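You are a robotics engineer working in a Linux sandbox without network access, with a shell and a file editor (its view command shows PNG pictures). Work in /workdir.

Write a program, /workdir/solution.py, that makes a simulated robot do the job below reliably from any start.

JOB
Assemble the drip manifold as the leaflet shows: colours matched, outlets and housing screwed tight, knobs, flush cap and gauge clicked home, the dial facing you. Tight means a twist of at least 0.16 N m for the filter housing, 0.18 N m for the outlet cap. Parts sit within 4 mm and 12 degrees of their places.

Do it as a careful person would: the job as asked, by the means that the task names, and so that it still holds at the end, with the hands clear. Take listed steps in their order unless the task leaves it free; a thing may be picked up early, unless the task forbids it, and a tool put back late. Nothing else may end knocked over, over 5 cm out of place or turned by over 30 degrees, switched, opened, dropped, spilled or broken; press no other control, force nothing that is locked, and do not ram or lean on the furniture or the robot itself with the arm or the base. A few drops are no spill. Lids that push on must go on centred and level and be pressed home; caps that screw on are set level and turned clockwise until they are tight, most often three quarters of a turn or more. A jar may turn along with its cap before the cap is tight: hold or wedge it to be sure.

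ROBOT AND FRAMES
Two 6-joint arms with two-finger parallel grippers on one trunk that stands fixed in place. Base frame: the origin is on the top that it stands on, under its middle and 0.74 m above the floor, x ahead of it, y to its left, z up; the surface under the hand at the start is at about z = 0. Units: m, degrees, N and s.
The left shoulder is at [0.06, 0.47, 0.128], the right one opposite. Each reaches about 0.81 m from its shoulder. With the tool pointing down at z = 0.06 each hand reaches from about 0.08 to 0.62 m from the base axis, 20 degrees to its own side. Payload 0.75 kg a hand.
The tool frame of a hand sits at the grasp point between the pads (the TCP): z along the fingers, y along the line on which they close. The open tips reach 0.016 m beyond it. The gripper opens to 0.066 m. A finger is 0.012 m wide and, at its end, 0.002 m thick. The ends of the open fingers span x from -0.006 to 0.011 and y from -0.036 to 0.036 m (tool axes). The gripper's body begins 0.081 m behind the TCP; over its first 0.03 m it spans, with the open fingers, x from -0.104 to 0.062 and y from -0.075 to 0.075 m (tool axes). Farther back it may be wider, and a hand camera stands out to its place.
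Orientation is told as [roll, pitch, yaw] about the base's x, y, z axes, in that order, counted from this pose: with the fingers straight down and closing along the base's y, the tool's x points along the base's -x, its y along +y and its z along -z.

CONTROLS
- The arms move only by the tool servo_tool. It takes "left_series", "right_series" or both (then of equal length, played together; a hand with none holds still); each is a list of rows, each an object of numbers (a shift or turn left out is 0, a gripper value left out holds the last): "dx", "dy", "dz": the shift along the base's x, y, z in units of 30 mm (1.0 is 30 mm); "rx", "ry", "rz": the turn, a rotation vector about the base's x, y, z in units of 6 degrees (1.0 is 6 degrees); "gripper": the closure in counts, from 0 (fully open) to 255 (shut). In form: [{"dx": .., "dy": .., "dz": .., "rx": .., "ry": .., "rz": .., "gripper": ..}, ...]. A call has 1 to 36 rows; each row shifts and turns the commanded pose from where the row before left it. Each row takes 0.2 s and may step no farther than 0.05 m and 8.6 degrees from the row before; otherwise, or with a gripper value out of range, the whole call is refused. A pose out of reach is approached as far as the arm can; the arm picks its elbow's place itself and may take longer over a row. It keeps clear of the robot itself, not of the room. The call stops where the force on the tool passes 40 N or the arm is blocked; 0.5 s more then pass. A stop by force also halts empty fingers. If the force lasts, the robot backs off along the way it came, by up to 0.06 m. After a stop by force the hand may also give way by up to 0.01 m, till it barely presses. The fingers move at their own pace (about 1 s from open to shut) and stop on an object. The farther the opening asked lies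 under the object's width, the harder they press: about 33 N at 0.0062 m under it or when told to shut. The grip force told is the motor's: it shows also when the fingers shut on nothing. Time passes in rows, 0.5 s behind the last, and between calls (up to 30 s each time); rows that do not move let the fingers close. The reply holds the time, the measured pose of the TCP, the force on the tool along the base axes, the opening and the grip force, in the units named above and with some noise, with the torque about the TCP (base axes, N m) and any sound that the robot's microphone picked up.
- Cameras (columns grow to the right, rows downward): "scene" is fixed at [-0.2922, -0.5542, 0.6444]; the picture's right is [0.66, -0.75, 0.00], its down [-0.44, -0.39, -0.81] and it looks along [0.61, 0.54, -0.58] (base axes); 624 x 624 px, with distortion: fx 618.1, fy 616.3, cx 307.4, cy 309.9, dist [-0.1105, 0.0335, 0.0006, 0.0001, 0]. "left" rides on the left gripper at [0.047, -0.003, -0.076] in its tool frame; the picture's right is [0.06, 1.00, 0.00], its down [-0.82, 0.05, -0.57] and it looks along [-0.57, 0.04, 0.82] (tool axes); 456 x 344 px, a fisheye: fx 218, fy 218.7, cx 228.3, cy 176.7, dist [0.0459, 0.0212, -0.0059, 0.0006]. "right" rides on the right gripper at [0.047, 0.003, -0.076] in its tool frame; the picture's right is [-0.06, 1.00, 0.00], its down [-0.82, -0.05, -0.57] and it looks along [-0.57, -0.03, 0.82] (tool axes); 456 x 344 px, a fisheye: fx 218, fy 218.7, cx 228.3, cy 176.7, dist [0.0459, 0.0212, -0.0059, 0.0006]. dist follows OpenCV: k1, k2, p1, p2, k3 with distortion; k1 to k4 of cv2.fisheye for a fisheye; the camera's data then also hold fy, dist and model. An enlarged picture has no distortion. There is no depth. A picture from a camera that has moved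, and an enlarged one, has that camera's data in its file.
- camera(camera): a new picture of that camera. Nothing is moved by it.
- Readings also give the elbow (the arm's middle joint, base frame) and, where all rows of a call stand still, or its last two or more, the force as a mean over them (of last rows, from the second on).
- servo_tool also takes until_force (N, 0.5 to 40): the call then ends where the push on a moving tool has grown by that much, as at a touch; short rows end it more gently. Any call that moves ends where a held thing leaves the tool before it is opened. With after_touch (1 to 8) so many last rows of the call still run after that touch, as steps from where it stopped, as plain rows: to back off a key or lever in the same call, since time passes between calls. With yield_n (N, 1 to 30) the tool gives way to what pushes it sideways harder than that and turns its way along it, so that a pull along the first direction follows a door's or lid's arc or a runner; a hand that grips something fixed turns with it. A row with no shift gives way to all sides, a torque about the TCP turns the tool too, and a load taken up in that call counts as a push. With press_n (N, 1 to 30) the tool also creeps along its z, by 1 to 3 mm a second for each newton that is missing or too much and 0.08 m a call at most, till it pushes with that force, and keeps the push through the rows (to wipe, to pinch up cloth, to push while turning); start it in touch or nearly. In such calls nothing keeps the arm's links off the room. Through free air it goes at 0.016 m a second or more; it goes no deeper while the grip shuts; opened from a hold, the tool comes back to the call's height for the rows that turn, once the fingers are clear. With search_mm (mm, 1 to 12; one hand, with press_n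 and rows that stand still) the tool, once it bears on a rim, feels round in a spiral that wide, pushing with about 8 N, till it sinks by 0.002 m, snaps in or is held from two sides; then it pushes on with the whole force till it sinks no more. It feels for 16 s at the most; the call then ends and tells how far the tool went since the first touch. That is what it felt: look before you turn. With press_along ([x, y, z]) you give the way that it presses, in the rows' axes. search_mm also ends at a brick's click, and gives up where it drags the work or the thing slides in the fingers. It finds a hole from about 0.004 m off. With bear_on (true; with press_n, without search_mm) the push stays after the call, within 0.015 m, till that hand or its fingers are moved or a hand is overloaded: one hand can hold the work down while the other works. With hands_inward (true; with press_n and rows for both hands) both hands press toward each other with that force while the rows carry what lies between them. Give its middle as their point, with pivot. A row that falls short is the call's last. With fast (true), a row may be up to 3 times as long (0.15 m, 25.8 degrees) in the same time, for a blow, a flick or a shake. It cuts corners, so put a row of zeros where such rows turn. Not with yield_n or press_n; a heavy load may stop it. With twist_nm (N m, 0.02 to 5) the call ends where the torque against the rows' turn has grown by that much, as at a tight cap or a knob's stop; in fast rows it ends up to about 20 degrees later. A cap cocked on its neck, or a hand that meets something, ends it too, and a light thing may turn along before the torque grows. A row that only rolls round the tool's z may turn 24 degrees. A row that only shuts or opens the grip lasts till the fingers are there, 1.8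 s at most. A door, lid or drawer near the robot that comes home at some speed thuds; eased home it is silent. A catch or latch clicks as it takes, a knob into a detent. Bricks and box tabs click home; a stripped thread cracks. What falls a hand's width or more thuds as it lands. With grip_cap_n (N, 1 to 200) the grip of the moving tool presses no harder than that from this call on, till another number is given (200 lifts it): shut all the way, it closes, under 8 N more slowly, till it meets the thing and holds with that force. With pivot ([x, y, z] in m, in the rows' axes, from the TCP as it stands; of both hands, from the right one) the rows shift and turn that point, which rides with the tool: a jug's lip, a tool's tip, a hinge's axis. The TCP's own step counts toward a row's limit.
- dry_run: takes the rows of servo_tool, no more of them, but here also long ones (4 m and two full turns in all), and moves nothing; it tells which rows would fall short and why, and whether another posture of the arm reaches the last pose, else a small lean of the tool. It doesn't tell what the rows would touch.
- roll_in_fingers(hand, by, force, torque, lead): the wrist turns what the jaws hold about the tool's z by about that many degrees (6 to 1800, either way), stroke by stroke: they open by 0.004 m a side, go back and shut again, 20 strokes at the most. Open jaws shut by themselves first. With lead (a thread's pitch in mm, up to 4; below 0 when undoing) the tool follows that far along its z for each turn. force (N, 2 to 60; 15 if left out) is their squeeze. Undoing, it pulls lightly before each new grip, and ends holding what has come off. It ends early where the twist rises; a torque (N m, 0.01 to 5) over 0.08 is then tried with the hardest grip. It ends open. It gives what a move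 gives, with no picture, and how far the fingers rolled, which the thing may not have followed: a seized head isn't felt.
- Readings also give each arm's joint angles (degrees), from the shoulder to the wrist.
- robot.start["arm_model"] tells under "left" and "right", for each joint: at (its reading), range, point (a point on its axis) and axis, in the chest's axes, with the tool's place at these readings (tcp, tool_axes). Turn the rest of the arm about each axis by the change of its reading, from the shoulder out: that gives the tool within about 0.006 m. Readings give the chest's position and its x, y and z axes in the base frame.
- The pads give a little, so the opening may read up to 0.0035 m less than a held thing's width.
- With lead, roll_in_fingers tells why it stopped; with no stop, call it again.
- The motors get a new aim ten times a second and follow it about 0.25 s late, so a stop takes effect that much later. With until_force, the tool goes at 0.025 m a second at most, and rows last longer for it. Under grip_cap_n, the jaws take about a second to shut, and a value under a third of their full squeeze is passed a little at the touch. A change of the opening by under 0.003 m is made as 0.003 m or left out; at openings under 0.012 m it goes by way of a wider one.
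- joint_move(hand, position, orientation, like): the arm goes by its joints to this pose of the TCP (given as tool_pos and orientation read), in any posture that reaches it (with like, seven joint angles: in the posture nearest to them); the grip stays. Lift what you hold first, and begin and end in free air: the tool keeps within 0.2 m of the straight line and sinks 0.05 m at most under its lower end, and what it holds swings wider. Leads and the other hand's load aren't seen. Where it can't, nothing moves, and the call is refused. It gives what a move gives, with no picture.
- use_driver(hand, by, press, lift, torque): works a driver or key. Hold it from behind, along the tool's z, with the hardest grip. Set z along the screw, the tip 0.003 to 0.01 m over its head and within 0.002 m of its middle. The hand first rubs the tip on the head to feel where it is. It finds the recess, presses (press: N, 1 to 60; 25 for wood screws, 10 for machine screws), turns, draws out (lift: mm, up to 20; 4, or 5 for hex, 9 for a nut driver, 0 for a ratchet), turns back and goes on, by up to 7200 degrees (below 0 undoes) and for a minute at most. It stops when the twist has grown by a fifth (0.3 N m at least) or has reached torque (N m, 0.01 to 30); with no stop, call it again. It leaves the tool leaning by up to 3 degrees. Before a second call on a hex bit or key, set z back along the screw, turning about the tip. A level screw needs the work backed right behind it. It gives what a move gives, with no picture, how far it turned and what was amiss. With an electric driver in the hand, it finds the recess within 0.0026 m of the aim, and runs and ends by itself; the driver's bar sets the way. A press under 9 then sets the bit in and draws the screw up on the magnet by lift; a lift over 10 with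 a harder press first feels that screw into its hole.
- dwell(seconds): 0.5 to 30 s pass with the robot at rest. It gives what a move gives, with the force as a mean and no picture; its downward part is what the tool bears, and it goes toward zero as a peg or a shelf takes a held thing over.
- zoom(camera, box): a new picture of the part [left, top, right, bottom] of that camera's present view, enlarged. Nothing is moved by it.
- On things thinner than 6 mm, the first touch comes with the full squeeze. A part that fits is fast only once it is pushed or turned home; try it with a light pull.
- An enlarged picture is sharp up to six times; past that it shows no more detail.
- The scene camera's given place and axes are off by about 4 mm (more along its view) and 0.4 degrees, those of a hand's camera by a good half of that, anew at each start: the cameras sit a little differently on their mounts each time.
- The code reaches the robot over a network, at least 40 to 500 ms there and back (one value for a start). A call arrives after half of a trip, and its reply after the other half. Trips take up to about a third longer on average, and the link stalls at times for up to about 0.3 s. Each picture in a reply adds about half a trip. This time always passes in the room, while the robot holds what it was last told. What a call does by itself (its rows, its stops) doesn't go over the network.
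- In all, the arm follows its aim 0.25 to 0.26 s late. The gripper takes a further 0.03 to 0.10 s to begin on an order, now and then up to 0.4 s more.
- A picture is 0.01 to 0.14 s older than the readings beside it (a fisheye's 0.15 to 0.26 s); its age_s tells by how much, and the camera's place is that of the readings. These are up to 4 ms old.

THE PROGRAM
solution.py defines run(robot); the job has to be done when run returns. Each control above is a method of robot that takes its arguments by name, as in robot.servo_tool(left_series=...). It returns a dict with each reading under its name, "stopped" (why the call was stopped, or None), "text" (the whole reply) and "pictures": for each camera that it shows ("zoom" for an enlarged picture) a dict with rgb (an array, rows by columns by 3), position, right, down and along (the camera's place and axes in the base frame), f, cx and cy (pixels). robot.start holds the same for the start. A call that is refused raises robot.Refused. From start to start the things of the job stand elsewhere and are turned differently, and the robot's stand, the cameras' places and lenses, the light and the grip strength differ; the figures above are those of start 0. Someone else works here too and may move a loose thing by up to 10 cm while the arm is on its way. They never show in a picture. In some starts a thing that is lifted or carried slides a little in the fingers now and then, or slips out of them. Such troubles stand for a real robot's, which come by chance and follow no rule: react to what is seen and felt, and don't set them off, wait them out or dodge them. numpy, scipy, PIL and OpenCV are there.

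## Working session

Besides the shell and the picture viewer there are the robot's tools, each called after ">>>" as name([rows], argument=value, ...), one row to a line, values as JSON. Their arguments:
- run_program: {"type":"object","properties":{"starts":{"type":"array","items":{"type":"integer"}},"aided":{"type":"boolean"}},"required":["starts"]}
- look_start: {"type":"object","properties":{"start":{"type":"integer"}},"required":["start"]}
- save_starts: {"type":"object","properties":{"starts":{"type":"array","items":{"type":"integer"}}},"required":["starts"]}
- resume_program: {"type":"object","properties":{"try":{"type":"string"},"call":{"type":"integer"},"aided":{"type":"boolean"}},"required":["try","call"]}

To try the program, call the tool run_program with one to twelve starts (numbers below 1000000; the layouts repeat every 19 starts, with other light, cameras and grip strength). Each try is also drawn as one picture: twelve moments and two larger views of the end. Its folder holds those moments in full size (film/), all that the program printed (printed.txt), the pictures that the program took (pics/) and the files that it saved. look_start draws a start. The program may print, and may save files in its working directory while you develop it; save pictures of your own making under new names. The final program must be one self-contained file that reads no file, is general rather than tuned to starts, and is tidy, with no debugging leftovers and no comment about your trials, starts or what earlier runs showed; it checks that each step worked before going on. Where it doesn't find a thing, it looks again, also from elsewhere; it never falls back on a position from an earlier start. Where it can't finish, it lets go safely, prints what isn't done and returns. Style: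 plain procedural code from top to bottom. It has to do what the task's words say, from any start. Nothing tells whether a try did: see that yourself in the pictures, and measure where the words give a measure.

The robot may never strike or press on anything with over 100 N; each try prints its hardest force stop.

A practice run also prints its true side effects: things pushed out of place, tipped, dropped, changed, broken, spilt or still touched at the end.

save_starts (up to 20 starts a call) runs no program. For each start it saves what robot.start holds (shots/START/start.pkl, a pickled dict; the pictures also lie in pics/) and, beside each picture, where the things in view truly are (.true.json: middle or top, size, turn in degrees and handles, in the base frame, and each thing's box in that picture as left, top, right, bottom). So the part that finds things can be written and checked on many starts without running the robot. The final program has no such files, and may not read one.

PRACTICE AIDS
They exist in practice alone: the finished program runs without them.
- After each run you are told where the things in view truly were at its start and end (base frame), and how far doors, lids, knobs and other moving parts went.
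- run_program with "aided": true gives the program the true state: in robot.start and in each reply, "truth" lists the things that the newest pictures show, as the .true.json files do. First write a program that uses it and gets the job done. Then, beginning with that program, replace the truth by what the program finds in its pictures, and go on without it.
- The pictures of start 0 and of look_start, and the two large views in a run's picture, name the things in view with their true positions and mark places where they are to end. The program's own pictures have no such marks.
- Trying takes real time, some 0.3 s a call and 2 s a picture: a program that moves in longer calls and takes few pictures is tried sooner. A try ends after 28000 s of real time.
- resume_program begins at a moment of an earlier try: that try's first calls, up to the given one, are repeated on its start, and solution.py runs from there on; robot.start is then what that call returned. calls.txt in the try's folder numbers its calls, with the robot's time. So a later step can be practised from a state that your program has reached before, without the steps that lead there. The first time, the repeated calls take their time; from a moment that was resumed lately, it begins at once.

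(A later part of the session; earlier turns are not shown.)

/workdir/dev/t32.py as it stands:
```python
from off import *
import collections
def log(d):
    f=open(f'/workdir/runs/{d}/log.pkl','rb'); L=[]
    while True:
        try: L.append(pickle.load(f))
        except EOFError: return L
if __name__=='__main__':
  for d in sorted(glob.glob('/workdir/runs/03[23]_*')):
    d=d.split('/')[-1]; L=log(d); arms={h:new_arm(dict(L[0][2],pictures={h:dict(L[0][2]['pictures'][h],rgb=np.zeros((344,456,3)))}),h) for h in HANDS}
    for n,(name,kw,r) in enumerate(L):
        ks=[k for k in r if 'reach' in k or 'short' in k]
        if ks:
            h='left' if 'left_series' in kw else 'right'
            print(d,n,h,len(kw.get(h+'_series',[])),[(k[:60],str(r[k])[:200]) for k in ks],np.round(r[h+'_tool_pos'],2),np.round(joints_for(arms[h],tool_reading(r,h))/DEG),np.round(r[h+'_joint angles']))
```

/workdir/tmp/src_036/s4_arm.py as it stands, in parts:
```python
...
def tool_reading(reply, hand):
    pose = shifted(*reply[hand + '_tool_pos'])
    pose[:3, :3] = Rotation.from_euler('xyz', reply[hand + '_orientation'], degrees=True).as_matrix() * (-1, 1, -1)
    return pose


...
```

View /workdir/runs/036_start35/film.png

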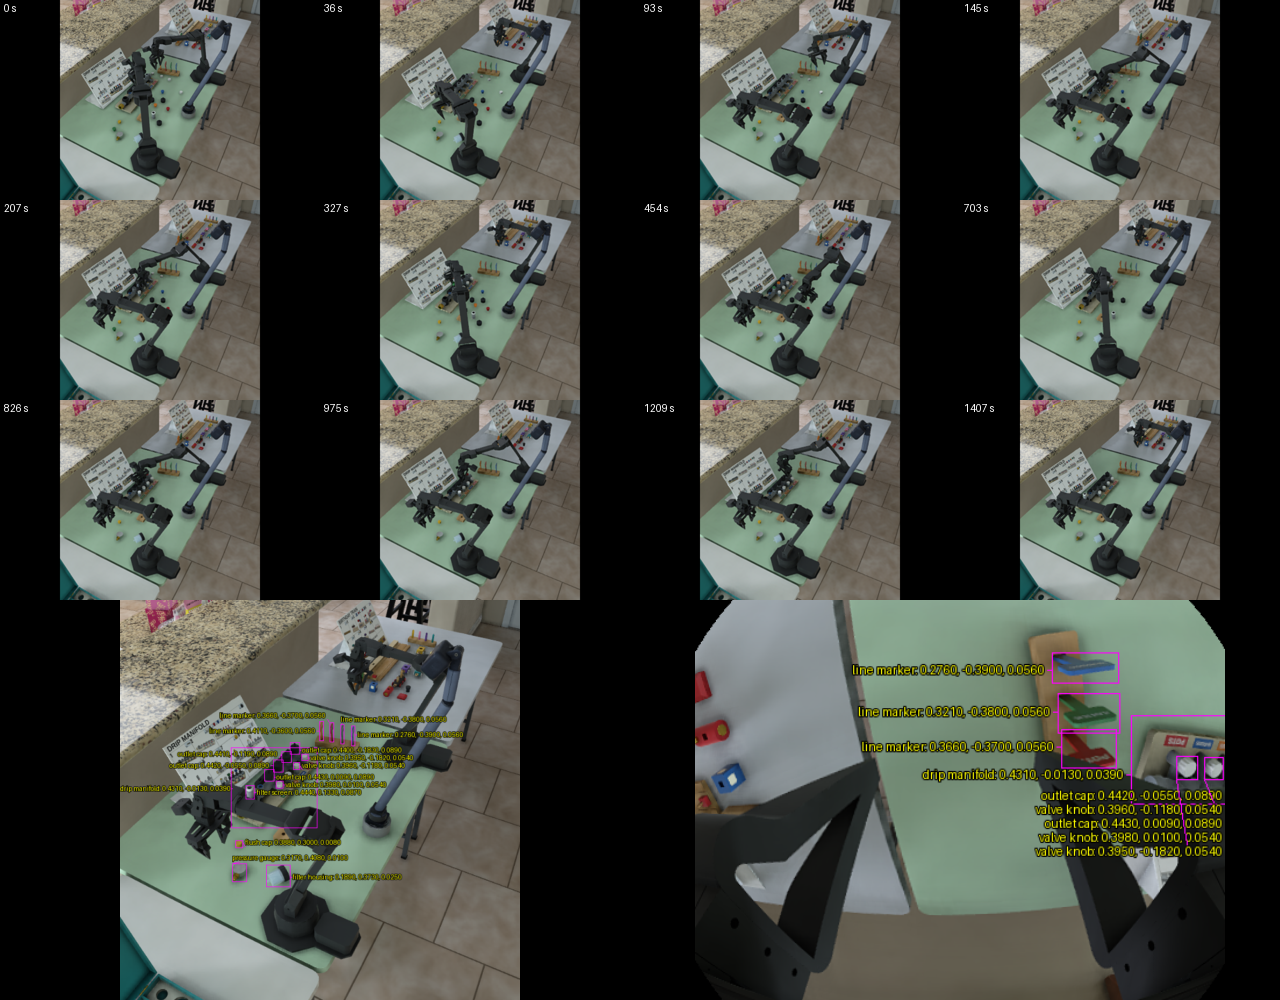

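```bash
cd /workdir; grep -A6 "def own_parts" tmp/src_033/sa_survey.py; ls exp; python - <<'E'
import sys; sys.path.insert(0,'dev')
from t32 import *
import collections,re
seen=collections.Counter()
for d in sorted(glob.glob('/workdir/runs/03[2-6]_*')):
    d=d.split('/')[-1]
    try: L=log(d)
    except Exception as e: continue
    for n,(name,kw,r) in enumerate(L):
        ks=[k for k in r if 'reach' in k or 'short' in k]
        for k in ks:
            t=re.sub(r'[-\d.]+','#',k+str(r[k]))[:200]
            h='left' if 'left_series' in kw else 'right'
            p=np.array(r[h+'_tool_pos']); rad=np.hypot(p[0]-.06,abs(p[1])-.47)
            if rad<0.22 or 'itself' in t or 'clear' in t: print(d,n,h,p,round(rad,3),r[h+'_orientation'],str(r[k])[:260])
            seen[t]+=1
for k,v in seen.most_common(8): print(v,k)
E
```

```text
def own_parts(job):
    """The robot's post and the feet of its arms."""
    post = [rod(GREY, 54, 0, 50), rod(BLACK, 44, 50, 125)]
    post += placed([rod(BLACK, 26, 0, 400)], shifted(z=0.1) @ turned(y=-20 * DEG))
    return post + [solid for arm in job.arms
                   for solid in placed([rod(BLACK, 110, 0, 25), rod(BLACK, 75, 25, 170)], shifted(*arm.shoulder[:2]))]

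common.py
e1.py
e10.py
e11.py
e12.py
e13.py
e2.py
e3.py
e4.py
e5.py
e6.py
e7.py
e8.py
e9.py
skills.py
033_start22 254 left [0.09 0.3  0.04] 0.176 [5.4, -15.9, -82.6] row 8 (row 8: the arm would meet the robot's body; short by 0.004 m and 0.0 degrees)
033_start22 256 left [0.09 0.3  0.04] 0.177 [5.0, -16.7, -82.8] row 6 (row 6: the arm would meet the robot's body; short by 0.004 m and 0.0 degrees)
033_start22 258 left [0.09 0.3  0.04] 0.177 [5.5, -16.7, -83.5] row 6 (row 6: the arm would meet the robot's body; short by 0.004 m and 0.0 degrees)
033_start22 260 left [0.09 0.3  0.04] 0.177 [5.6, -16.7, -83.0] row 6 (row 6: the arm would meet the robot's body; short by 0.004 m and 0.0 degrees)
033_start30 437 right [ 0.15 -0.37  0.08] 0.134 [-1.0, 3.3, 74.8] row 16 (row 16: the arm would meet the robot's body; short by 0.005 m and 0.0 degrees)
033_start30 440 right [ 0.15 -0.37  0.08] 0.133 [-1.0, 3.2, 74.8] row 1 (row 1: the arm would meet the robot's body; short by 0.03 m and 1.0 degrees)
033_start30 442 right [ 0.15 -0.37  0.08] 0.133 [-0.9, 3.2, 74.8] row 1 (row 1: the arm would meet the robot's body; short by 0.04 m and 1.0 degrees)
033_start30 444 right [ 0.15 -0.37  0.08] 0.133 [-0.9, 3.2, 74.8] row 1 (row 1: the arm would meet the robot's body; short by 0.038 m and 1.0 degrees)
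033_start30 446 right [ 0.15 -0.37  0.08] 0.133 [-0.9, 3.3, 74.8] row 1 (row 1: the arm would meet the robot's body; short by 0.039 m and 1.0 degrees)
033_start30 450 right [ 0.15 -0.37  0.09] 0.135 [-1.4, 3.8, 74.2] row 5 (row 5: the arm would meet the robot's body; short by 0.012 m and 0.0 degrees)
033_start30 453 right [ 0.15 -0.37  0.08] 0.135 [-1.4, 3.8, 74.2] row 1 (row 1: the arm would meet the robot's body; short by 0.034 m and 1.0 degrees)
033_start30 455 right [ 0.15 -0.37  0.08] 0.135 [-1.3, 3.8, 74.3] row 1 (row 1: the arm would meet the robot's body; short by 0.043 m and 1.0 degrees)
033_start30 457 right [ 0.15 -0.37  0.08] 0.135 [-1.3, 3.9, 74.3] row 1 (row 1: the arm would meet the robot's body; short by 0.043 m and 1.0 degrees)
033_start30 459 right [ 0.15 -0.37  0.08] 0.134 [-1.3, 3.9, 74.3] row 1 (row 1: the arm would meet the robot's body; short by 0.045 m and 1.0 degrees)
033_start30 463 right [ 0.15 -0.37  0.09] 0.133 [-1.3, 3.3, 74.0] row 5 (row 5: the arm would meet the robot's body; short by 0.012 m and 0.0 degrees)
033_start30 466 right [ 0.15 -0.37  0.09] 0.133 [-1.3, 3.4, 74.0] row 1 (row 1: the arm would meet the robot's body; short by 0.042 m and 1.0 degrees)
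033_start30 468 right [ 0.15 -0.37  0.09] 0.133 [-1.3, 3.4, 74.0] row 1 (row 1: the arm would meet the robot's body; short by 0.026 m and 1.0 degrees)
033_start30 470 right [ 0.15 -0.37  0.09] 0.132 [-1.3, 3.5, 74.0] row 1 (row 1: the arm would meet the robot's body; short by 0.026 m and 1.0 degrees)
033_start30 472 right [ 0.15 -0.37  0.09] 0.132 [-1.3, 3.5, 74.1] row 1 (row 1: the arm would meet the robot's body; short by 0.024 m and 1.0 degrees)
033_start30 476 right [ 0.15 -0.37  0.09] 0.133 [-1.3, 3.3, 74.5] row 5 (row 5: the arm would meet the robot's body; short by 0.014 m and 0.0 degrees)
033_start30 479 right [ 0.15 -0.37  0.08] 0.134 [-1.3, 3.3, 74.6] row 1 (row 1: the arm would meet the robot's body; short by 0.034 m and 1.0 degrees)
033_start30 481 right [ 0.15 -0.37  0.08] 0.134 [-1.3, 3.3, 74.6] row 1 (row 1: the arm would meet the robot's body; short by 0.042 m and 1.0 degrees)
033_start30 483 right [ 0.15 -0.37  0.08] 0.134 [-1.3, 3.4, 74.6] row 1 (row 1: the arm would meet the robot's body; short by 0.042 m and 1.0 degrees)
033_start30 485 right [ 0.15 -0.37  0.08] 0.133 [-1.3, 3.4, 74.6] row 1 (row 1: the arm would meet the robot's body; short by 0.046 m and 1.0 degrees)
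033_start30 489 right [ 0.15 -0.37  0.08] 0.135 [-1.6, 3.5, 74.4] row 5 (row 5: the arm would meet the robot's body; short by 0.004 m and 0.0 degrees)
033_start30 492 right [ 0.15 -0.37  0.08] 0.135 [-1.6, 3.6, 74.4] row 1 (row 1: the arm would meet the robot's body; short by 0.032 m and 1.0 degrees)
033_start30 494 right [ 0.15 -0.37  0.08] 0.135 [-1.6, 3.6, 74.4] row 1 (row 1: the arm would meet the robot's body; short by 0.041 m and 1.0 degrees)
033_start30 496 right [ 0.15 -0.37  0.08] 0.135 [-1.6, 3.7, 74.4] row 1 (row 1: the arm would meet the robot's body; short by 0.042 m and 1.0 degrees)
033_start30 498 right [ 0.15 -0.37  0.08] 0.135 [-1.6, 3.7, 74.4] row 1 (row 1: the arm would meet the robot's body; short by 0.04 m and 1.0 degrees)
033_start30 502 right [ 0.15 -0.37  0.09] 0.133 [-2.0, 2.8, 74.5] row 5 (row 5: the arm would meet the robot's body; short by 0.006 m and 0.0 degrees)
033_start30 505 right [ 0.15 -0.37  0.09] 0.134 [-2.0, 2.7, 74.5] row 1 (row 1: the arm would meet the robot's body; short by 0.036 m and 1.0 degrees)
033_start30 507 right [ 0.15 -0.37  0.09] 0.133 [-2.0, 2.8, 74.5] row 1 (row 1: the arm would meet the robot's body; short by 0.044 m and 1.0 degrees)
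033_start30 509 right [ 0.15 -0.37  0.08] 0.133 [-2.0, 2.8, 74.5] row 1 (row 1: the arm would meet the robot's body; short by 0.025 m and 1.0 degrees)
033_start30 511 right [ 0.15 -0.37  0.08] 0.133 [-1.9, 2.9, 74.5] row 1 (row 1: the arm would meet the robot's body; short by 0.023 m and 1.0 degrees)
033_start30 518 right [ 0.16 -0.37  0.07] 0.137 [-2.1, 2.8, 74.3] row 1 (row 1: the arm would meet the robot's body; short by 0.022 m and 1.0 degrees)
033_start30 520 right [ 0.15 -0.37  0.07] 0.137 [-2.1, 2.8, 74.3] row 1 (row 1: the arm would meet the robot's body; short by 0.034 m and 1.0 degrees)
033_start30 522 right [ 0.15 -0.37  0.07] 0.137 [-2.1, 2.9, 74.3] row 1 (row 1: the arm would meet the robot's body; short by 0.034 m and 1.0 degrees)
033_start30 524 right [ 0.15 -0.37  0.07] 0.137 [-2.1, 2.9, 74.3] row 1 (row 1: the arm would meet the robot's body; short by 0.031 m and 1.0 degrees)
033_start30 528 right [ 0.15 -0.37  0.09] 0.134 [-2.5, 2.8, 74.7] row 5 (row 5: the arm would meet the robot's body; short by 0.013 m and 0.0 degrees)
033_start30 531 right [ 0.15 -0.37  0.09] 0.134 [-2.5, 2.9, 74.7] row 1 (row 1: the arm would meet the robot's body; short by 0.04 m and 1.0 degrees)
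033_start30 533 right [ 0.15 -0.37  0.09] 0.134 [-2.5, 2.9, 74.7] row 1 (row 1: the arm would meet the robot's body; short by 0.025 m and 0.0 degrees)
033_start30 535 right [ 0.15 -0.37  0.09] 0.134 [-2.4, 2.9, 74.7] row 1 (row 1: the arm would meet the robot's body; short by 0.026 m and 0.0 degrees)
033_start30 537 right [ 0.15 -0.37  0.09] 0.134 [-2.4, 3.0, 74.7] row 1 (row 1: the arm would meet the robot's body; short by 0.026 m and 1.0 degrees)
033_start30 541 right [ 0.15 -0.37  0.09] 0.134 [-3.0, 2.8, 74.4] row 5 (row 5: the arm would meet the robot's body; short by 0.014 m and 0.0 degrees)
033_start30 544 right [ 0.15 -0.37  0.09] 0.135 [-2.9, 2.8, 74.5] row 1 (row 1: the arm would meet the robot's body; short by 0.039 m and 1.0 degrees)
033_start30 546 right [ 0.15 -0.37  0.09] 0.134 [-2.9, 2.8, 74.5] row 1 (row 1: the arm would meet the robot's body; short by 0.024 m and 1.0 degrees)
033_start30 548 right [ 0.15 -0.37  0.09] 0.134 [-2.9, 2.9, 74.5] row 1 (row 1: the arm would meet the robot's body; short by 0.025 m and 1.0 degrees)
033_start30 550 right [ 0.15 -0.37  0.09] 0.134 [-2.9, 2.9, 74.5] row 1 (row 1: the arm would meet the robot's body; short by 0.022 m and 0.0 degrees)
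033_start30 554 right [ 0.15 -0.37  0.09] 0.135 [-2.6, 2.4, 73.9] row 5 (row 5: the arm would meet the robot's body; short by 0.014 m and 0.0 degrees)
033_start30 557 right [ 0.15 -0.37  0.09] 0.134 [-2.6, 2.1, 74.1] row 1 (row 1: the arm would meet the robot's body; short by 0.035 m and 1.0 degrees)
033_start30 559 right [ 0.15 -0.37  0.08] 0.134 [-2.6, 2.2, 74.1] row 1 (row 1: the arm would meet the robot's body; short by 0.044 m and 1.0 degrees)
033_start30 561 right [ 0.15 -0.37  0.08] 0.134 [-2.6, 2.2, 74.1] row 1 (row 1: the arm would meet the robot's body; short by 0.044 m and 1.0 degrees)
033_start30 563 right [ 0.15 -0.37  0.08] 0.134 [-2.6, 2.3, 74.1] row 1 (row 1: the arm would meet the robot's body; short by 0.044 m and 1.0 degrees)
033_start30 570 right [ 0.15 -0.37  0.07] 0.136 [-2.5, 2.1, 74.3] row 1 (row 1: the arm would meet the robot's body; short by 0.024 m and 1.0 degrees)
033_start30 572 right [ 0.15 -0.37  0.07] 0.136 [-2.5, 2.2, 74.3] row 1 (row 1: the arm would meet the robot's body; short by 0.031 m and 1.0 degrees)
033_start30 574 right [ 0.15 -0.37  0.07] 0.136 [-2.5, 2.2, 74.4] row 1 (row 1: the arm would meet the robot's body; short by 0.032 m and 1.0 degrees)
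033_start30 576 right [ 0.15 -0.37  0.07] 0.136 [-2.5, 2.2, 74.4] row 1 (row 1: the arm would meet the robot's body; short by 0.032 m and 1.0 degrees)
033_start30 580 right [ 0.15 -0.37  0.08] 0.135 [-2.5, 2.0, 74.2] row 5 (row 5: the arm would meet the robot's body; short by 0.006 m and 0.0 degrees)
033_start30 583 right [ 0.15 -0.37  0.08] 0.135 [-2.5, 2.0, 74.2] row 1 (row 1: the arm would meet the robot's body; short by 0.033 m and 1.0 degrees)
033_start30 585 right [ 0.15 -0.37  0.08] 0.134 [-2.4, 2.0, 74.2] row 1 (row 1: the arm would meet the robot's body; short by 0.041 m and 1.0 degrees)
033_start30 587 right [ 0.15 -0.37  0.08] 0.134 [-2.4, 2.1, 74.2] row 1 (row 1: the arm would meet the robot's body; short by 0.041 m and 1.0 degrees)
033_start30 589 right [ 0.15 -0.37  0.08] 0.134 [-2.4, 2.1, 74.2] row 1 (row 1: the arm would meet the robot's body; short by 0.041 m and 1.0 degrees)
036_start43 248 left [0.07 0.31 0.04] 0.163 [0.7, 0.4, -123.3] row 6 (row 6: the arm would meet the robot's body; short by 0.005 m and 0.0 degrees)
58 right hand out of reach, approached as far as the arm canrow # (row #: the arm would meet the robot's body; short by # m and # degrees)
12 left hand out of reach, approached as far as the arm canrow # (row #: joint # at its end (# is at the shoulder); short by # m and # degrees)
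5 left hand out of reach, approached as far as the arm canrow # (row #: the arm would meet the robot's body; short by # m and # degrees)
```

```bash
cd /workdir && wc -l src/*.py && cat src/s1_math.py src/s2_vision.py src/s3_shapes.py
```

```text
  109 src/s1_math.py
  260 src/s2_vision.py
   62 src/s3_shapes.py
  173 src/s4_arm.py
  108 src/s5_sight.py
  255 src/s6_find.py
  141 src/s7_move.py
  160 src/s8_plan.py
  357 src/s9_handle.py
  176 src/sa_survey.py
  234 src/sb_run.py
 2035 total
"""Assembles the drip manifold as its leaflet shows.

Every thing is described by a few rods and boxes. Their edges are matched with the hand cameras' pictures. That tells
where the parts lie, how they sit in the fingers and, from the manifold, where the hands truly are.
Poses are 4x4 matrices in metres, in the base frame. Shapes are given in millimetres.
"""
from collections import namedtuple
from itertools import product

import cv2
import numpy as np
from numpy.linalg import inv, norm
from scipy.optimize import minimize
from scipy.spatial.transform import Rotation

MM = 0.001
DEG = np.pi / 180
HANDS = ('left', 'right')
UP, DOWN = (0, 0, 1), [0, 0, -1]


class Trouble(Exception):
    """A step did not work."""


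class Record:
    """Named values."""

    def __init__(self, **values):
        vars(self).update(values)


# ---------------------------------------------------------------- poses

def unit(v):
    v = np.asarray(v, float)
    return v / (norm(v, axis=-1, keepdims=True) + 1e-15)


def shifted(x=0.0, y=0.0, z=0.0):
    pose = np.eye(4)
    pose[:3, 3] = x, y, z
    return pose


def turned(x=0.0, y=0.0, z=0.0):
    """The turn by a rotation vector."""
    pose = np.eye(4)
    pose[:3, :3] = cv2.Rodrigues(np.array([x, y, z], float))[0]
    return pose


def from_twist(twist):
    return shifted(*twist[:3]) @ turned(*twist[3:])


def to_twist(pose):
    return np.r_[pose[:3, 3], Rotation.from_matrix(pose[:3, :3]).as_rotvec()]


def difference(goal, pose):
    """Shift and turn, along the base's axes, that take pose to goal."""
    return np.r_[goal[:3, 3] - pose[:3, 3], Rotation.from_matrix(goal[:3, :3] @ pose[:3, :3].T).as_rotvec()]


def is_near(pose, other, distance, angle):
    way = difference(pose, other)
    return norm(way[:3]) < distance and norm(way[3:]) < angle


def carry(pose, points):
    return np.asarray(points, float) @ pose[:3, :3].T + pose[:3, 3]


def moved_to(pose, point):
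    return shifted(*(point - pose[:3, 3])) @ pose


def turned_about(frame, angle):
    """The turn about a frame's z that looks clockwise from above."""
    return frame @ turned(z=-angle) @ inv(frame)


def wrap(angle):
    return (angle + np.pi) % (2 * np.pi) - np.pi


def heading(vector):
    return np.arctan2(vector[1], vector[0])


def angle_between(a, b):
    return np.arccos(np.clip(unit(a) @ unit(b), -1, 1))


def aligning(a, b):
    """The least turn that lays direction a on direction b."""
    return turned(*unit(np.cross(a, b)) * angle_between(a, b))


def tilt_of(tool):
    """How far the fingers are from pointing straight down."""
    return np.arccos(np.clip(-tool[2, 2], -1, 1))


def pointing(point, yaw, lean=0.0):
    """A tool pose with the fingers down, then leaned so that they point ahead, along the yaw."""
    return shifted(*point) @ turned(z=yaw) @ turned(y=np.pi - lean)


# ---------------------------------------------------------------- cameras

def project(pic, points):
    """Pixels of points that are given in the camera's frame."""
    points = np.asarray(points, float)
    if pic.get('model') == 'fisheye':
        off_axis = norm(points[..., :2], axis=-1) + 1e-12
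        angle = np.arctan2(off_axis, points[..., 2])
        scale = angle * np.polyval([*pic['dist'][::-1], 1], angle ** 2) / off_axis
    else:
        scale = 1 / np.maximum(points[..., 2], 1e-4)
    return points[..., :2] * scale[..., None] * (pic['f'], pic.get('fy', pic['f'])) + (pic['cx'], pic['cy'])


def rays(pic, pixels):
    """Unit rays through pixels, in the camera's frame."""
    flat = (np.asarray(pixels, float) - (pic['cx'], pic['cy'])) / (pic['f'], pic.get('fy', pic['f']))
    if pic.get('model') != 'fisheye':
        return unit(np.concatenate([flat, np.ones_like(flat[..., :1])], -1))
    angle = bent = norm(flat, axis=-1, keepdims=True) + 1e-12
    for _ in range(8):
        angle = bent / np.polyval([*pic['dist'][::-1], 1], angle ** 2)
    return np.concatenate([flat / bent * np.sin(angle), np.cos(angle)], -1)


def pixels_of(pic, points):
    return project(pic, carry(inv(pic['pose']), points))


def at_height(pic, pixels, z):
    """Where the rays through pixels meet a level plane."""
    eye, along = pic['pose'][:3, 3], rays(pic, pixels) @ pic['pose'][:3, :3].T
    return eye + along * ((z - eye[2]) / np.minimum(along[..., 2:], -1e-3))


def in_view(pic, pixels, margin=4):
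    """Which pixels lie in the picture and beside the fingers."""
    height, width = pic['hidden'].shape
    inside = (pixels >= margin).all(-1) & (pixels < (width - margin, height - margin)).all(-1)
    u, v = np.clip(pixels.round().astype(int), 0, (width - 1, height - 1)).T
    return inside & ~pic['hidden'][v, u].T


def softened(pic, stride=1):
    """The picture, blurred for reading it at every so many pixels."""
    if stride not in pic['soft']:
        pic['soft'][stride] = cv2.GaussianBlur(pic['rgb'].astype(np.float32), (0, 0), 0.8 * stride)
    return pic['soft'][stride]


def colours_at(pic, pixels, stride=1):
    u, v = np.moveaxis(pixels.astype(np.float32), -1, 0)
    return cv2.remap(softened(pic, stride), u, v, cv2.INTER_LINEAR, borderMode=cv2.BORDER_REPLICATE)


def contrast(step, mean):
    """A step of colour as one of brightness and two of hue. Shadows hardly change the hue, so it counts for more."""
    return step / (mean + 20) @ np.array([[1 / 3, 2.1, -1.2], [1 / 3, -2.1, -1.2], [1 / 3, 0, 2.4]], np.float32)


def along_step(found, wanted):
    """How much of a contrast is the wanted one. A slight step of brightness may be reversed by a shadow."""
    parts = found * unit(wanted)
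    reversible = (abs(wanted[..., 0]) < 0.5) & (parts[..., 0] < 0)
    return parts.sum(-1) - 1.7 * parts[..., 0] * reversible


# ---------------------------------------------------------------- shapes and their edges

# A solid is the unit cylinder or the unit cube, mapped by its frame. Edges to be matched: t(op), b(ottom), s(ides).
Solid = namedtuple('Solid', 'round frame colour edges')


def rod(colour, radius, z0, z1, edges='', x=0, y=0):
    frame = shifted(x * MM, y * MM, (z0 + z1) / 2 * MM) @ np.diag([radius * MM, radius * MM, (z1 - z0) / 2 * MM, 1])
    return Solid(True, frame, np.array(colour, float), edges)


def box(colour, x0, x1, y0, y1, z0, z1, edges=''):
    low, high = np.array([x0, y0, z0]) * MM, np.array([x1, y1, z1]) * MM
    return Solid(False, shifted(*(low + high) / 2) @ np.diag([*(high - low) / 2, 1]), np.array(colour, float), edges)


def placed(shape, pose):
    return [solid._replace(frame=pose @ solid.frame) for solid in shape]


def cast(solids, along, up):
    """Depth, shaded colour and number of the solid that each ray from the origin meets."""
    depth, colour, which = np.full(len(along), 9.0), np.zeros((len(along), 3)), np.full(len(along), -1)
    for number, solid in enumerate(solids):
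        middle = solid.frame[:3, 3]
        beyond = middle @ middle - (solid.frame[:3, :3] ** 2).sum()
        near = np.flatnonzero(along @ middle > np.sqrt(beyond)) if beyond > 0 else np.arange(len(along))
        if not len(near):
            continue
        back = inv(solid.frame)
        eye, ray = back[:3, 3], along[near] @ back[:3, :3].T + 1e-12
        enter, leave = (-np.sign(ray) - eye) / ray, (np.sign(ray) - eye) / ray
        if solid.round:
            a, b = (ray[:, :2] ** 2).sum(1), ray[:, :2] @ eye[:2]
            square = b * b - a * (eye[:2] @ eye[:2] - 1)
            root = np.sqrt(np.maximum(square, 0))
            enter[:, 0] = enter[:, 1] = np.where(square > 0, (-b - root) / a, 9)
            leave[:, 0] = leave[:, 1] = (root - b) / a
        face, far = enter.argmax(1), enter.max(1)
        hit = (far < leave.min(1)) & (far > 0) & (far < depth[near])
        near, far, ray, face = near[hit], far[hit], ray[hit], face[hit]
        normal = -np.sign(ray) * np.eye(3)[face]
        if solid.round:
            normal[face < 2, :2] = (eye + ray * far[:, None])[face < 2, :2]
        depth[near], which[near] = far, number
        colour[near] = solid.colour * (0.72 + 0.28 * unit(normal @ back[:3, :3]) @ up)[:, None]
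    return depth, colour, which


def outline(solid, per_radian):
    """Points along a solid's edges as seen from the origin, and the edges' directions, on the unit solid."""
    counts = norm(solid.frame[:3, :3], axis=0) * per_radian / max(norm(solid.frame[:3, 3]), 0.05)
    points, tangents, lines = [np.zeros((0, 3))], [np.zeros((0, 3))], []
    for z, name in ((1, 't'), (-1, 'b')):
        if name in solid.edges and solid.round:
            around = np.linspace(0, 2 * np.pi, int(np.clip(6.3 * counts[0], 10, 160)), endpoint=False)
            points.append(np.c_[np.cos(around), np.sin(around), np.full(len(around), z)])
            tangents.append(np.c_[-np.sin(around), np.cos(around), 0 * around])
        elif name in solid.edges:
            lines += [((0, -1, z), 0), ((0, 1, z), 0), ((-1, 0, z), 1), ((1, 0, z), 1)]
    if 's' in solid.edges and solid.round:
        eye = inv(solid.frame)[:2, 3]
        if norm(eye) > 1.2:
            sides = heading(eye) + np.arccos(1 / norm(eye)) * np.array([-1, 1])
            lines += [((np.cos(side), np.sin(side), 0), 2) for side in sides]
    elif 's' in solid.edges:
        lines += [((x, y, 0), 2) for x in (-1, 1) for y in (-1, 1)]
    for middle, axis in lines:
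        count = int(np.clip(2 * counts[axis], 2, 120))
        tangents.append(np.tile(np.eye(3)[axis], (count, 1)))
        points.append(middle + tangents[-1] * ((np.arange(count)[:, None] + 0.5) / count * 2 - 1))
    return np.vstack(points), np.vstack(tangents)


def normals_of(pic, points, tangents):
    along = unit(project(pic, points + 1e-4 * unit(tangents)) - project(pic, points))
    return np.c_[-along[:, 1], along[:, 0]]


def visible_edges(pic, shape, pose, backdrop, spacing=4):
    """The edges that the picture should show: points in the shape's frame, normals in the picture, colour steps."""
    to_camera = inv(pic['pose'])
    solids = placed(shape, to_camera @ pose)
    outlines = [outline(solid, pic['f'] / spacing) for solid in solids]
    owner = np.concatenate([np.full(len(points), number) for number, (points, _) in enumerate(outlines)])
    points = np.vstack([carry(solid.frame, points) for solid, (points, _) in zip(solids, outlines)])
    tangents = np.vstack([tangents @ solid.frame[:3, :3].T for solid, (_, tangents) in zip(solids, outlines)])
    keep = (points[:, 2] > 0.02) & in_view(pic, project(pic, points))
    points, tangents, owner = points[keep], tangents[keep], owner[keep]
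    pixels, normals = project(pic, points), normals_of(pic, points, tangents)
    beside = rays(pic, np.vstack([pixels + normals * off for off in (0.7, -0.7, 2.2, -2.2)]))
    depth, colour, which = cast(solids + placed(backdrop, to_camera), beside, to_camera[:3, 2])
    depth, colour, which = depth.reshape(4, -1), colour.reshape(4, -1, 3), which.reshape(4, -1)
    steps = contrast(colour[0] - colour[1], colour[:2].mean(0))
    keep = (which[:2] == owner).any(0) & (which[:2] == which[2:]).all(0) & (which >= 0).all(0)
    keep &= (depth[:2].min(0) > norm(points, axis=1) * (1 - 14 / pic['f']) - MM) & (norm(steps, axis=1) > 0.12)
    return Record(points=carry(inv(to_camera @ pose), points[keep]), normals=normals[keep], steps=steps[keep])


def seek_edges(pic, pixels, edges, reach):
    """How far along its normal each edge is found, and how clearly."""
    stride = int(np.ceil(reach / 8))
    offsets = np.arange(-np.ceil(reach / stride) - 2, np.ceil(reach / stride) + 3) * stride
    grid = pixels[:, None] + edges.normals[:, None] * offsets[:, None]
    sideways = edges.normals[:, None, ::-1] * (1.2, -1.2) * stride
    profile = sum(colours_at(pic, grid + side * sideways, stride) for side in (-1, 0, 1)) / 3
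    slope = contrast(profile[:, 2:] - profile[:, :-2], profile[:, 1:-1])
    clarity = along_step(slope, edges.steps[:, None])
    rise = clarity * (profile[:, 1:-1].mean(2) + 20)
    clarity = clarity * np.clip(clarity / (norm(slope, axis=2) + 1e-6), 0, 1) ** 2
    peak = (rise[:, 1:-1] >= rise[:, 2:]) & (rise[:, 1:-1] > rise[:, :-2])
    clarity = np.where(peak, np.minimum(clarity[:, 1:-1], 0.6 * norm(edges.steps, axis=1)[:, None]), 0)
    rows, best = np.arange(len(pixels)), (clarity * np.exp(-0.7 * (offsets[2:-2] / reach) ** 2)).argmax(1)
    before, top, after = rise[rows, best], rise[rows, best + 1], rise[rows, best + 2]
    between = np.clip(0.5 * (before - after) / np.minimum(before - 2 * top + after, -1e-6), -0.5, 0.5)
    return offsets[2:-2][best] + between * stride, np.clip((clarity[rows, best] - 0.025) / 0.1, 0, 1)


def fit_shape(pic, shape, pose, backdrop, doubt, reaches=(8, 6, 4, 3), guess=None):
    """Moves a pose, within its covariance (of a twist in its own frame), until the edges lie on the picture's."""
    twist = np.zeros(6) if guess is None else to_twist(inv(pose) @ guess)
    prior, to_camera = inv(doubt), inv(pic['pose'])
    for turn, reach in enumerate(reaches):
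        if turn % 2 == 0:
            edges = visible_edges(pic, shape, pose @ from_twist(twist), backdrop)
        if len(edges.points) < 10:
            return Record(pose=pose, twist=np.zeros(6), doubt=doubt, match=0.0, count=0, middle=np.zeros(3))
        pixels = pixels_of(pic, carry(pose @ from_twist(twist), edges.points))
        offsets, clarity = seek_edges(pic, pixels, edges, reach)
        found = pixels + edges.normals * offsets[:, None]
        for width in reach * np.array([1, 0.6, 0.4, 0.3]):
            frame = to_camera @ pose @ from_twist(twist)
            points = carry(frame, edges.points)
            pixels = project(pic, points)
            miss = ((found - pixels) * edges.normals).sum(1)
            slopes = np.stack([((project(pic, points + 1e-5 * axis) - pixels) * edges.normals).sum(1) / 1e-5
                               for axis in frame[:3, :3].T], 1)
            slopes = np.c_[slopes, np.cross(edges.points, slopes)]
            weights = clarity / (1 + (miss / width) ** 2) ** 2 / 4
            knowledge = slopes.T @ (slopes * weights[:, None]) + prior
            step = np.linalg.solve(knowledge, slopes.T @ (weights * miss) - prior @ twist)
            twist = to_twist(from_twist(twist) @ from_twist(step))
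    matched = (clarity > 0.05) & (abs(miss) < max(1.5, 0.4 * reach))
    DEV.overlay(pic, pixels, matched)  #D
    return Record(pose=pose @ from_twist(twist), twist=twist, doubt=inv(knowledge), match=matched.mean(),
                           count=int(matched.sum()), middle=edges.points.mean(0))


def best_shift(pic, shape, pose, backdrop, reach, stride=2):
    """The shift in the picture, up to reach pixels, at which a shape's edges match best, and how well they do."""
    edges = visible_edges(pic, shape, pose, backdrop, 2 * stride)
    if len(edges.points) < 10:
        return np.zeros(2), 0.0
    image = softened(pic, stride)
    slopes = np.dstack([contrast(cv2.Sobel(image, -1, *order), image) for order in ((1, 0), (0, 1))]) * (stride / 4)
    count = int(reach / stride)
    span = count * stride
    slopes = np.pad(slopes, ((span, span), (span, span), (0, 0)))
    pixels = pixels_of(pic, carry(pose, edges.points)).round().astype(int)
    some = np.linspace(0, len(pixels) - 1, min(len(pixels), 250)).astype(int)
    score = 0
    for (u, v), normal, step in zip(pixels[some], edges.normals[some], edges.steps[some]):
        window = slopes[v:v + 2 * span + 1:stride, u:u + 2 * span + 1:stride]
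        rise = along_step(window[..., :3] * normal[0] + window[..., 3:] * normal[1], step)
        score = score + np.clip(rise, 0, 0.25) * (rise ** 2 / (np.einsum('ijk,ijk->ij', window, window) + 1e-9)) ** 2
    row, column = np.unravel_index(score.argmax(), score.shape)
    return (np.array([column, row]) - count) * stride, score.max() / len(some)


def find_shape(pic, shape, pose, backdrop, doubt):
    """Fits a shape, after a search for it that is as wide as its covariance calls for."""
    points = visible_edges(pic, shape, pose, backdrop).points
    guess, reaches = pose, (6, 4, 3, 3)
    if len(points) >= 10:
        lever = np.c_[np.eye(3), np.cross(np.eye(3), points.mean(0)).T]
        distance = norm(carry(pose, points.mean(0)) - pic['pose'][:3, 3])
        blur = np.sqrt(np.trace(lever @ doubt @ lever.T) / 2) * pic['f'] / distance
        if blur > 2.5:
            shift, _ = best_shift(pic, shape, pose, backdrop, min(4 * blur, 90), 2 if blur < 14 else 3)
            pixel = pixels_of(pic, carry(pose, points)).mean(0)
            guess = pic['pose'] @ aligning(rays(pic, pixel), rays(pic, pixel + shift)) @ inv(pic['pose']) @ pose
            reaches = (12, 8, 6, 5, 4, 3)
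    return fit_shape(pic, shape, pose, backdrop, doubt, reaches, guess)


def spread(shifts, turns, frame=np.eye(4)):
    """A twist's covariance, from standard deviations (mm, degrees) along the axes of a frame and about them."""
    lever = np.kron(np.eye(2), frame[:3, :3])
    lever[:3, 3:] = np.cross(frame[:3, 3], frame[:3, :3].T).T
    lever = lever * np.r_[np.broadcast_to(shifts, 3) * MM, np.broadcast_to(turns, 3) * DEG]
    return lever @ lever.T


# ---------------------------------------------------------------- the things

GREY, BLACK, HOLE, WHITE = (100, 103, 108), (30, 32, 34), (11, 11, 13), (163, 166, 166)
BRASS, WOOD, CLEAR, STEEL = (155, 125, 38), (165, 127, 84), (126, 147, 160), (140, 140, 143)
BOARD, TABLE, MIRROR = (138, 134, 112), (116, 140, 119), (100, 120, 103)
COLOURS = {'green': (48, 100, 62), 'orange': (165, 92, 37), 'blue': (37, 73, 128), 'red': (130, 33, 39)}
GROUND = [box(TABLE, -2000, 2000, -2000, 2000, -10, 0)]

# The manifold's frame lies on the table under the first outlet: x away from the robot, y to its left.
LINES = (0, -64, -128, -192)
VALVE_X, LABEL_X, RAIL_X, PORT_Y, FILTER_Y, BOARD_TOP = -45.2, -70, 43, 60, 124, 18.2


def manifold_shape(labels):
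    shape = [box(BOARD, -82, 58, -240, 184, 0, BOARD_TOP), box(BLACK, 33.2, 52.5, -220, 28, 18, 42.3, 'ts')]
    pipe = [rod(GREY, 16.5, -215, 170), rod(GREY, 19, -236, -215), rod(BRASS, 18, 170, 196, 'tbs')]
    shape += placed(pipe, shifted(z=37.5 * MM) @ turned(x=-np.pi / 2))
    for y, label in zip(LINES, labels):
        shape += [box(COLOURS[label], LABEL_X - 8.5, LABEL_X + 8.5, y - 24, y + 24, 18, BOARD_TOP + 0.05, 't'),
                  rod(GREY, 16, 37, 63, y=y), rod((120, 123, 130), 13.35, 63, 78, 't', y=y),
                  rod((45, 46, 50), 8.4, 78, 78.05, 't', y=y), box(GREY, VALVE_X, 0, y - 7, y + 7, 24, 40),
                  rod(GREY, 11, 18, 47, 't', VALVE_X, y), rod(BRASS, 3.3, 47, 56, 'tbs', VALVE_X, y),
                  box(HOLE, RAIL_X - 2.6, RAIL_X + 2.6, y - 7.4, y + 7.4, 42.3, 42.35, 't')]
    shape += [rod(GREY, 11.7, 37, 70.7, y=PORT_Y), rod((45, 95, 170), 10, 70.7, 72.2, 't', y=PORT_Y),
              rod(BLACK, 6.4, 72.2, 72.25, 't', y=PORT_Y), rod(BLACK, 24, 18, 62.4, 'ts', y=FILTER_Y),
              rod(BLACK, 19, 62.4, 74.2, 'ts', y=FILTER_Y), rod(HOLE, 13.45, 74.2, 74.25, 't', y=FILTER_Y)]
    return shape + [box(BLACK, -24, 24, y - 5, y + 5, 18, 40.5) for y in (88, -32, -160)]


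# The markers lean a little in their rack.
RACK_SLOTS = [shifted(x * MM, 0, 17 * MM) @ turned(y=3 * DEG) @ shifted(z=-12 * MM) for x in (-69, -23, 23, 69)]


def part_shape(kind, colour=None):
    """A part as it stands in the manifold, with the origin at its lower end."""
    tint = COLOURS.get(colour)
    if kind == 'knob':
        return [rod((120, 124, 124), 12.1, 0, 14.7, 'bs'), rod((190, 193, 193), 12.1, 14.7, 15, 't')]
    if kind == 'insert':
        return [rod(tint, 7.4, 0, 16.3, 'bs'), rod(tint, 12.5, 16.3, 24.2, 'tbs')]
    if kind == 'cap':
        return [rod(BLACK, 18, 0, 23, 'tbs'), rod(BLACK, 3, 23, 42, 'ts')]
    if kind == 'screen':
        return [rod(WHITE, 13, 0, 8.5, 'tbs'), rod(GREY, 12.8, 8.5, 50, 's'), rod(WHITE, 13, 50, 58, 'tbs'),
                rod(BLACK, 8.5, 58, 58.05, 't')]
    if kind == 'housing':
        return [rod(BLACK, 27, 0, 18, 'tbs'), rod(CLEAR, 23.1, 18, 59.3, 'ts'), rod(CLEAR, 4.9, 59.3, 69, 'ts')]
    if kind == 'flush cap':
        return [rod(BRASS, 11, 0, 15, 'tbs')]
    if kind == 'gauge':
        case = [rod(WHITE, 22, -10.2, -10, 'b'), rod(MIRROR, 22, -10, 10), rod(STEEL, 22, 10, 10.2, 't')]
        stem = [rod(BRASS, 5.8, 0, 15, 'bs'), rod(BRASS, 10, 15, 25, 'bs')]
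        return stem + placed(case, shifted(z=45 * MM) @ turned(y=np.pi / 2))
    if kind == 'stand':
        return [box(WOOD, -28, 28, -28, 28, 0, 18, 't'), rod(BLACK, 6.6, 18, 18.05, 't')]
    if kind == 'rack':
        return [box(WOOD, -95, 95, -25.3, 25.3, 0, 28, 't')]
    flag = [box(tint, -2, 2, -22, 22, 74.5, 95.5, 's'), box(tint, -2, 2, -16.5, 16.5, 69, 101, 'tb')]
    corners = [rod(tint, 5.5, -2, 2, 'tbs', -z, y) for z in (74.5, 95.5) for y in (-16.5, 16.5)]
    return [box(tint, -2, 2, -7, 7, 0, 69, 'bs')] + flag + placed(corners, turned(y=np.pi / 2))
```

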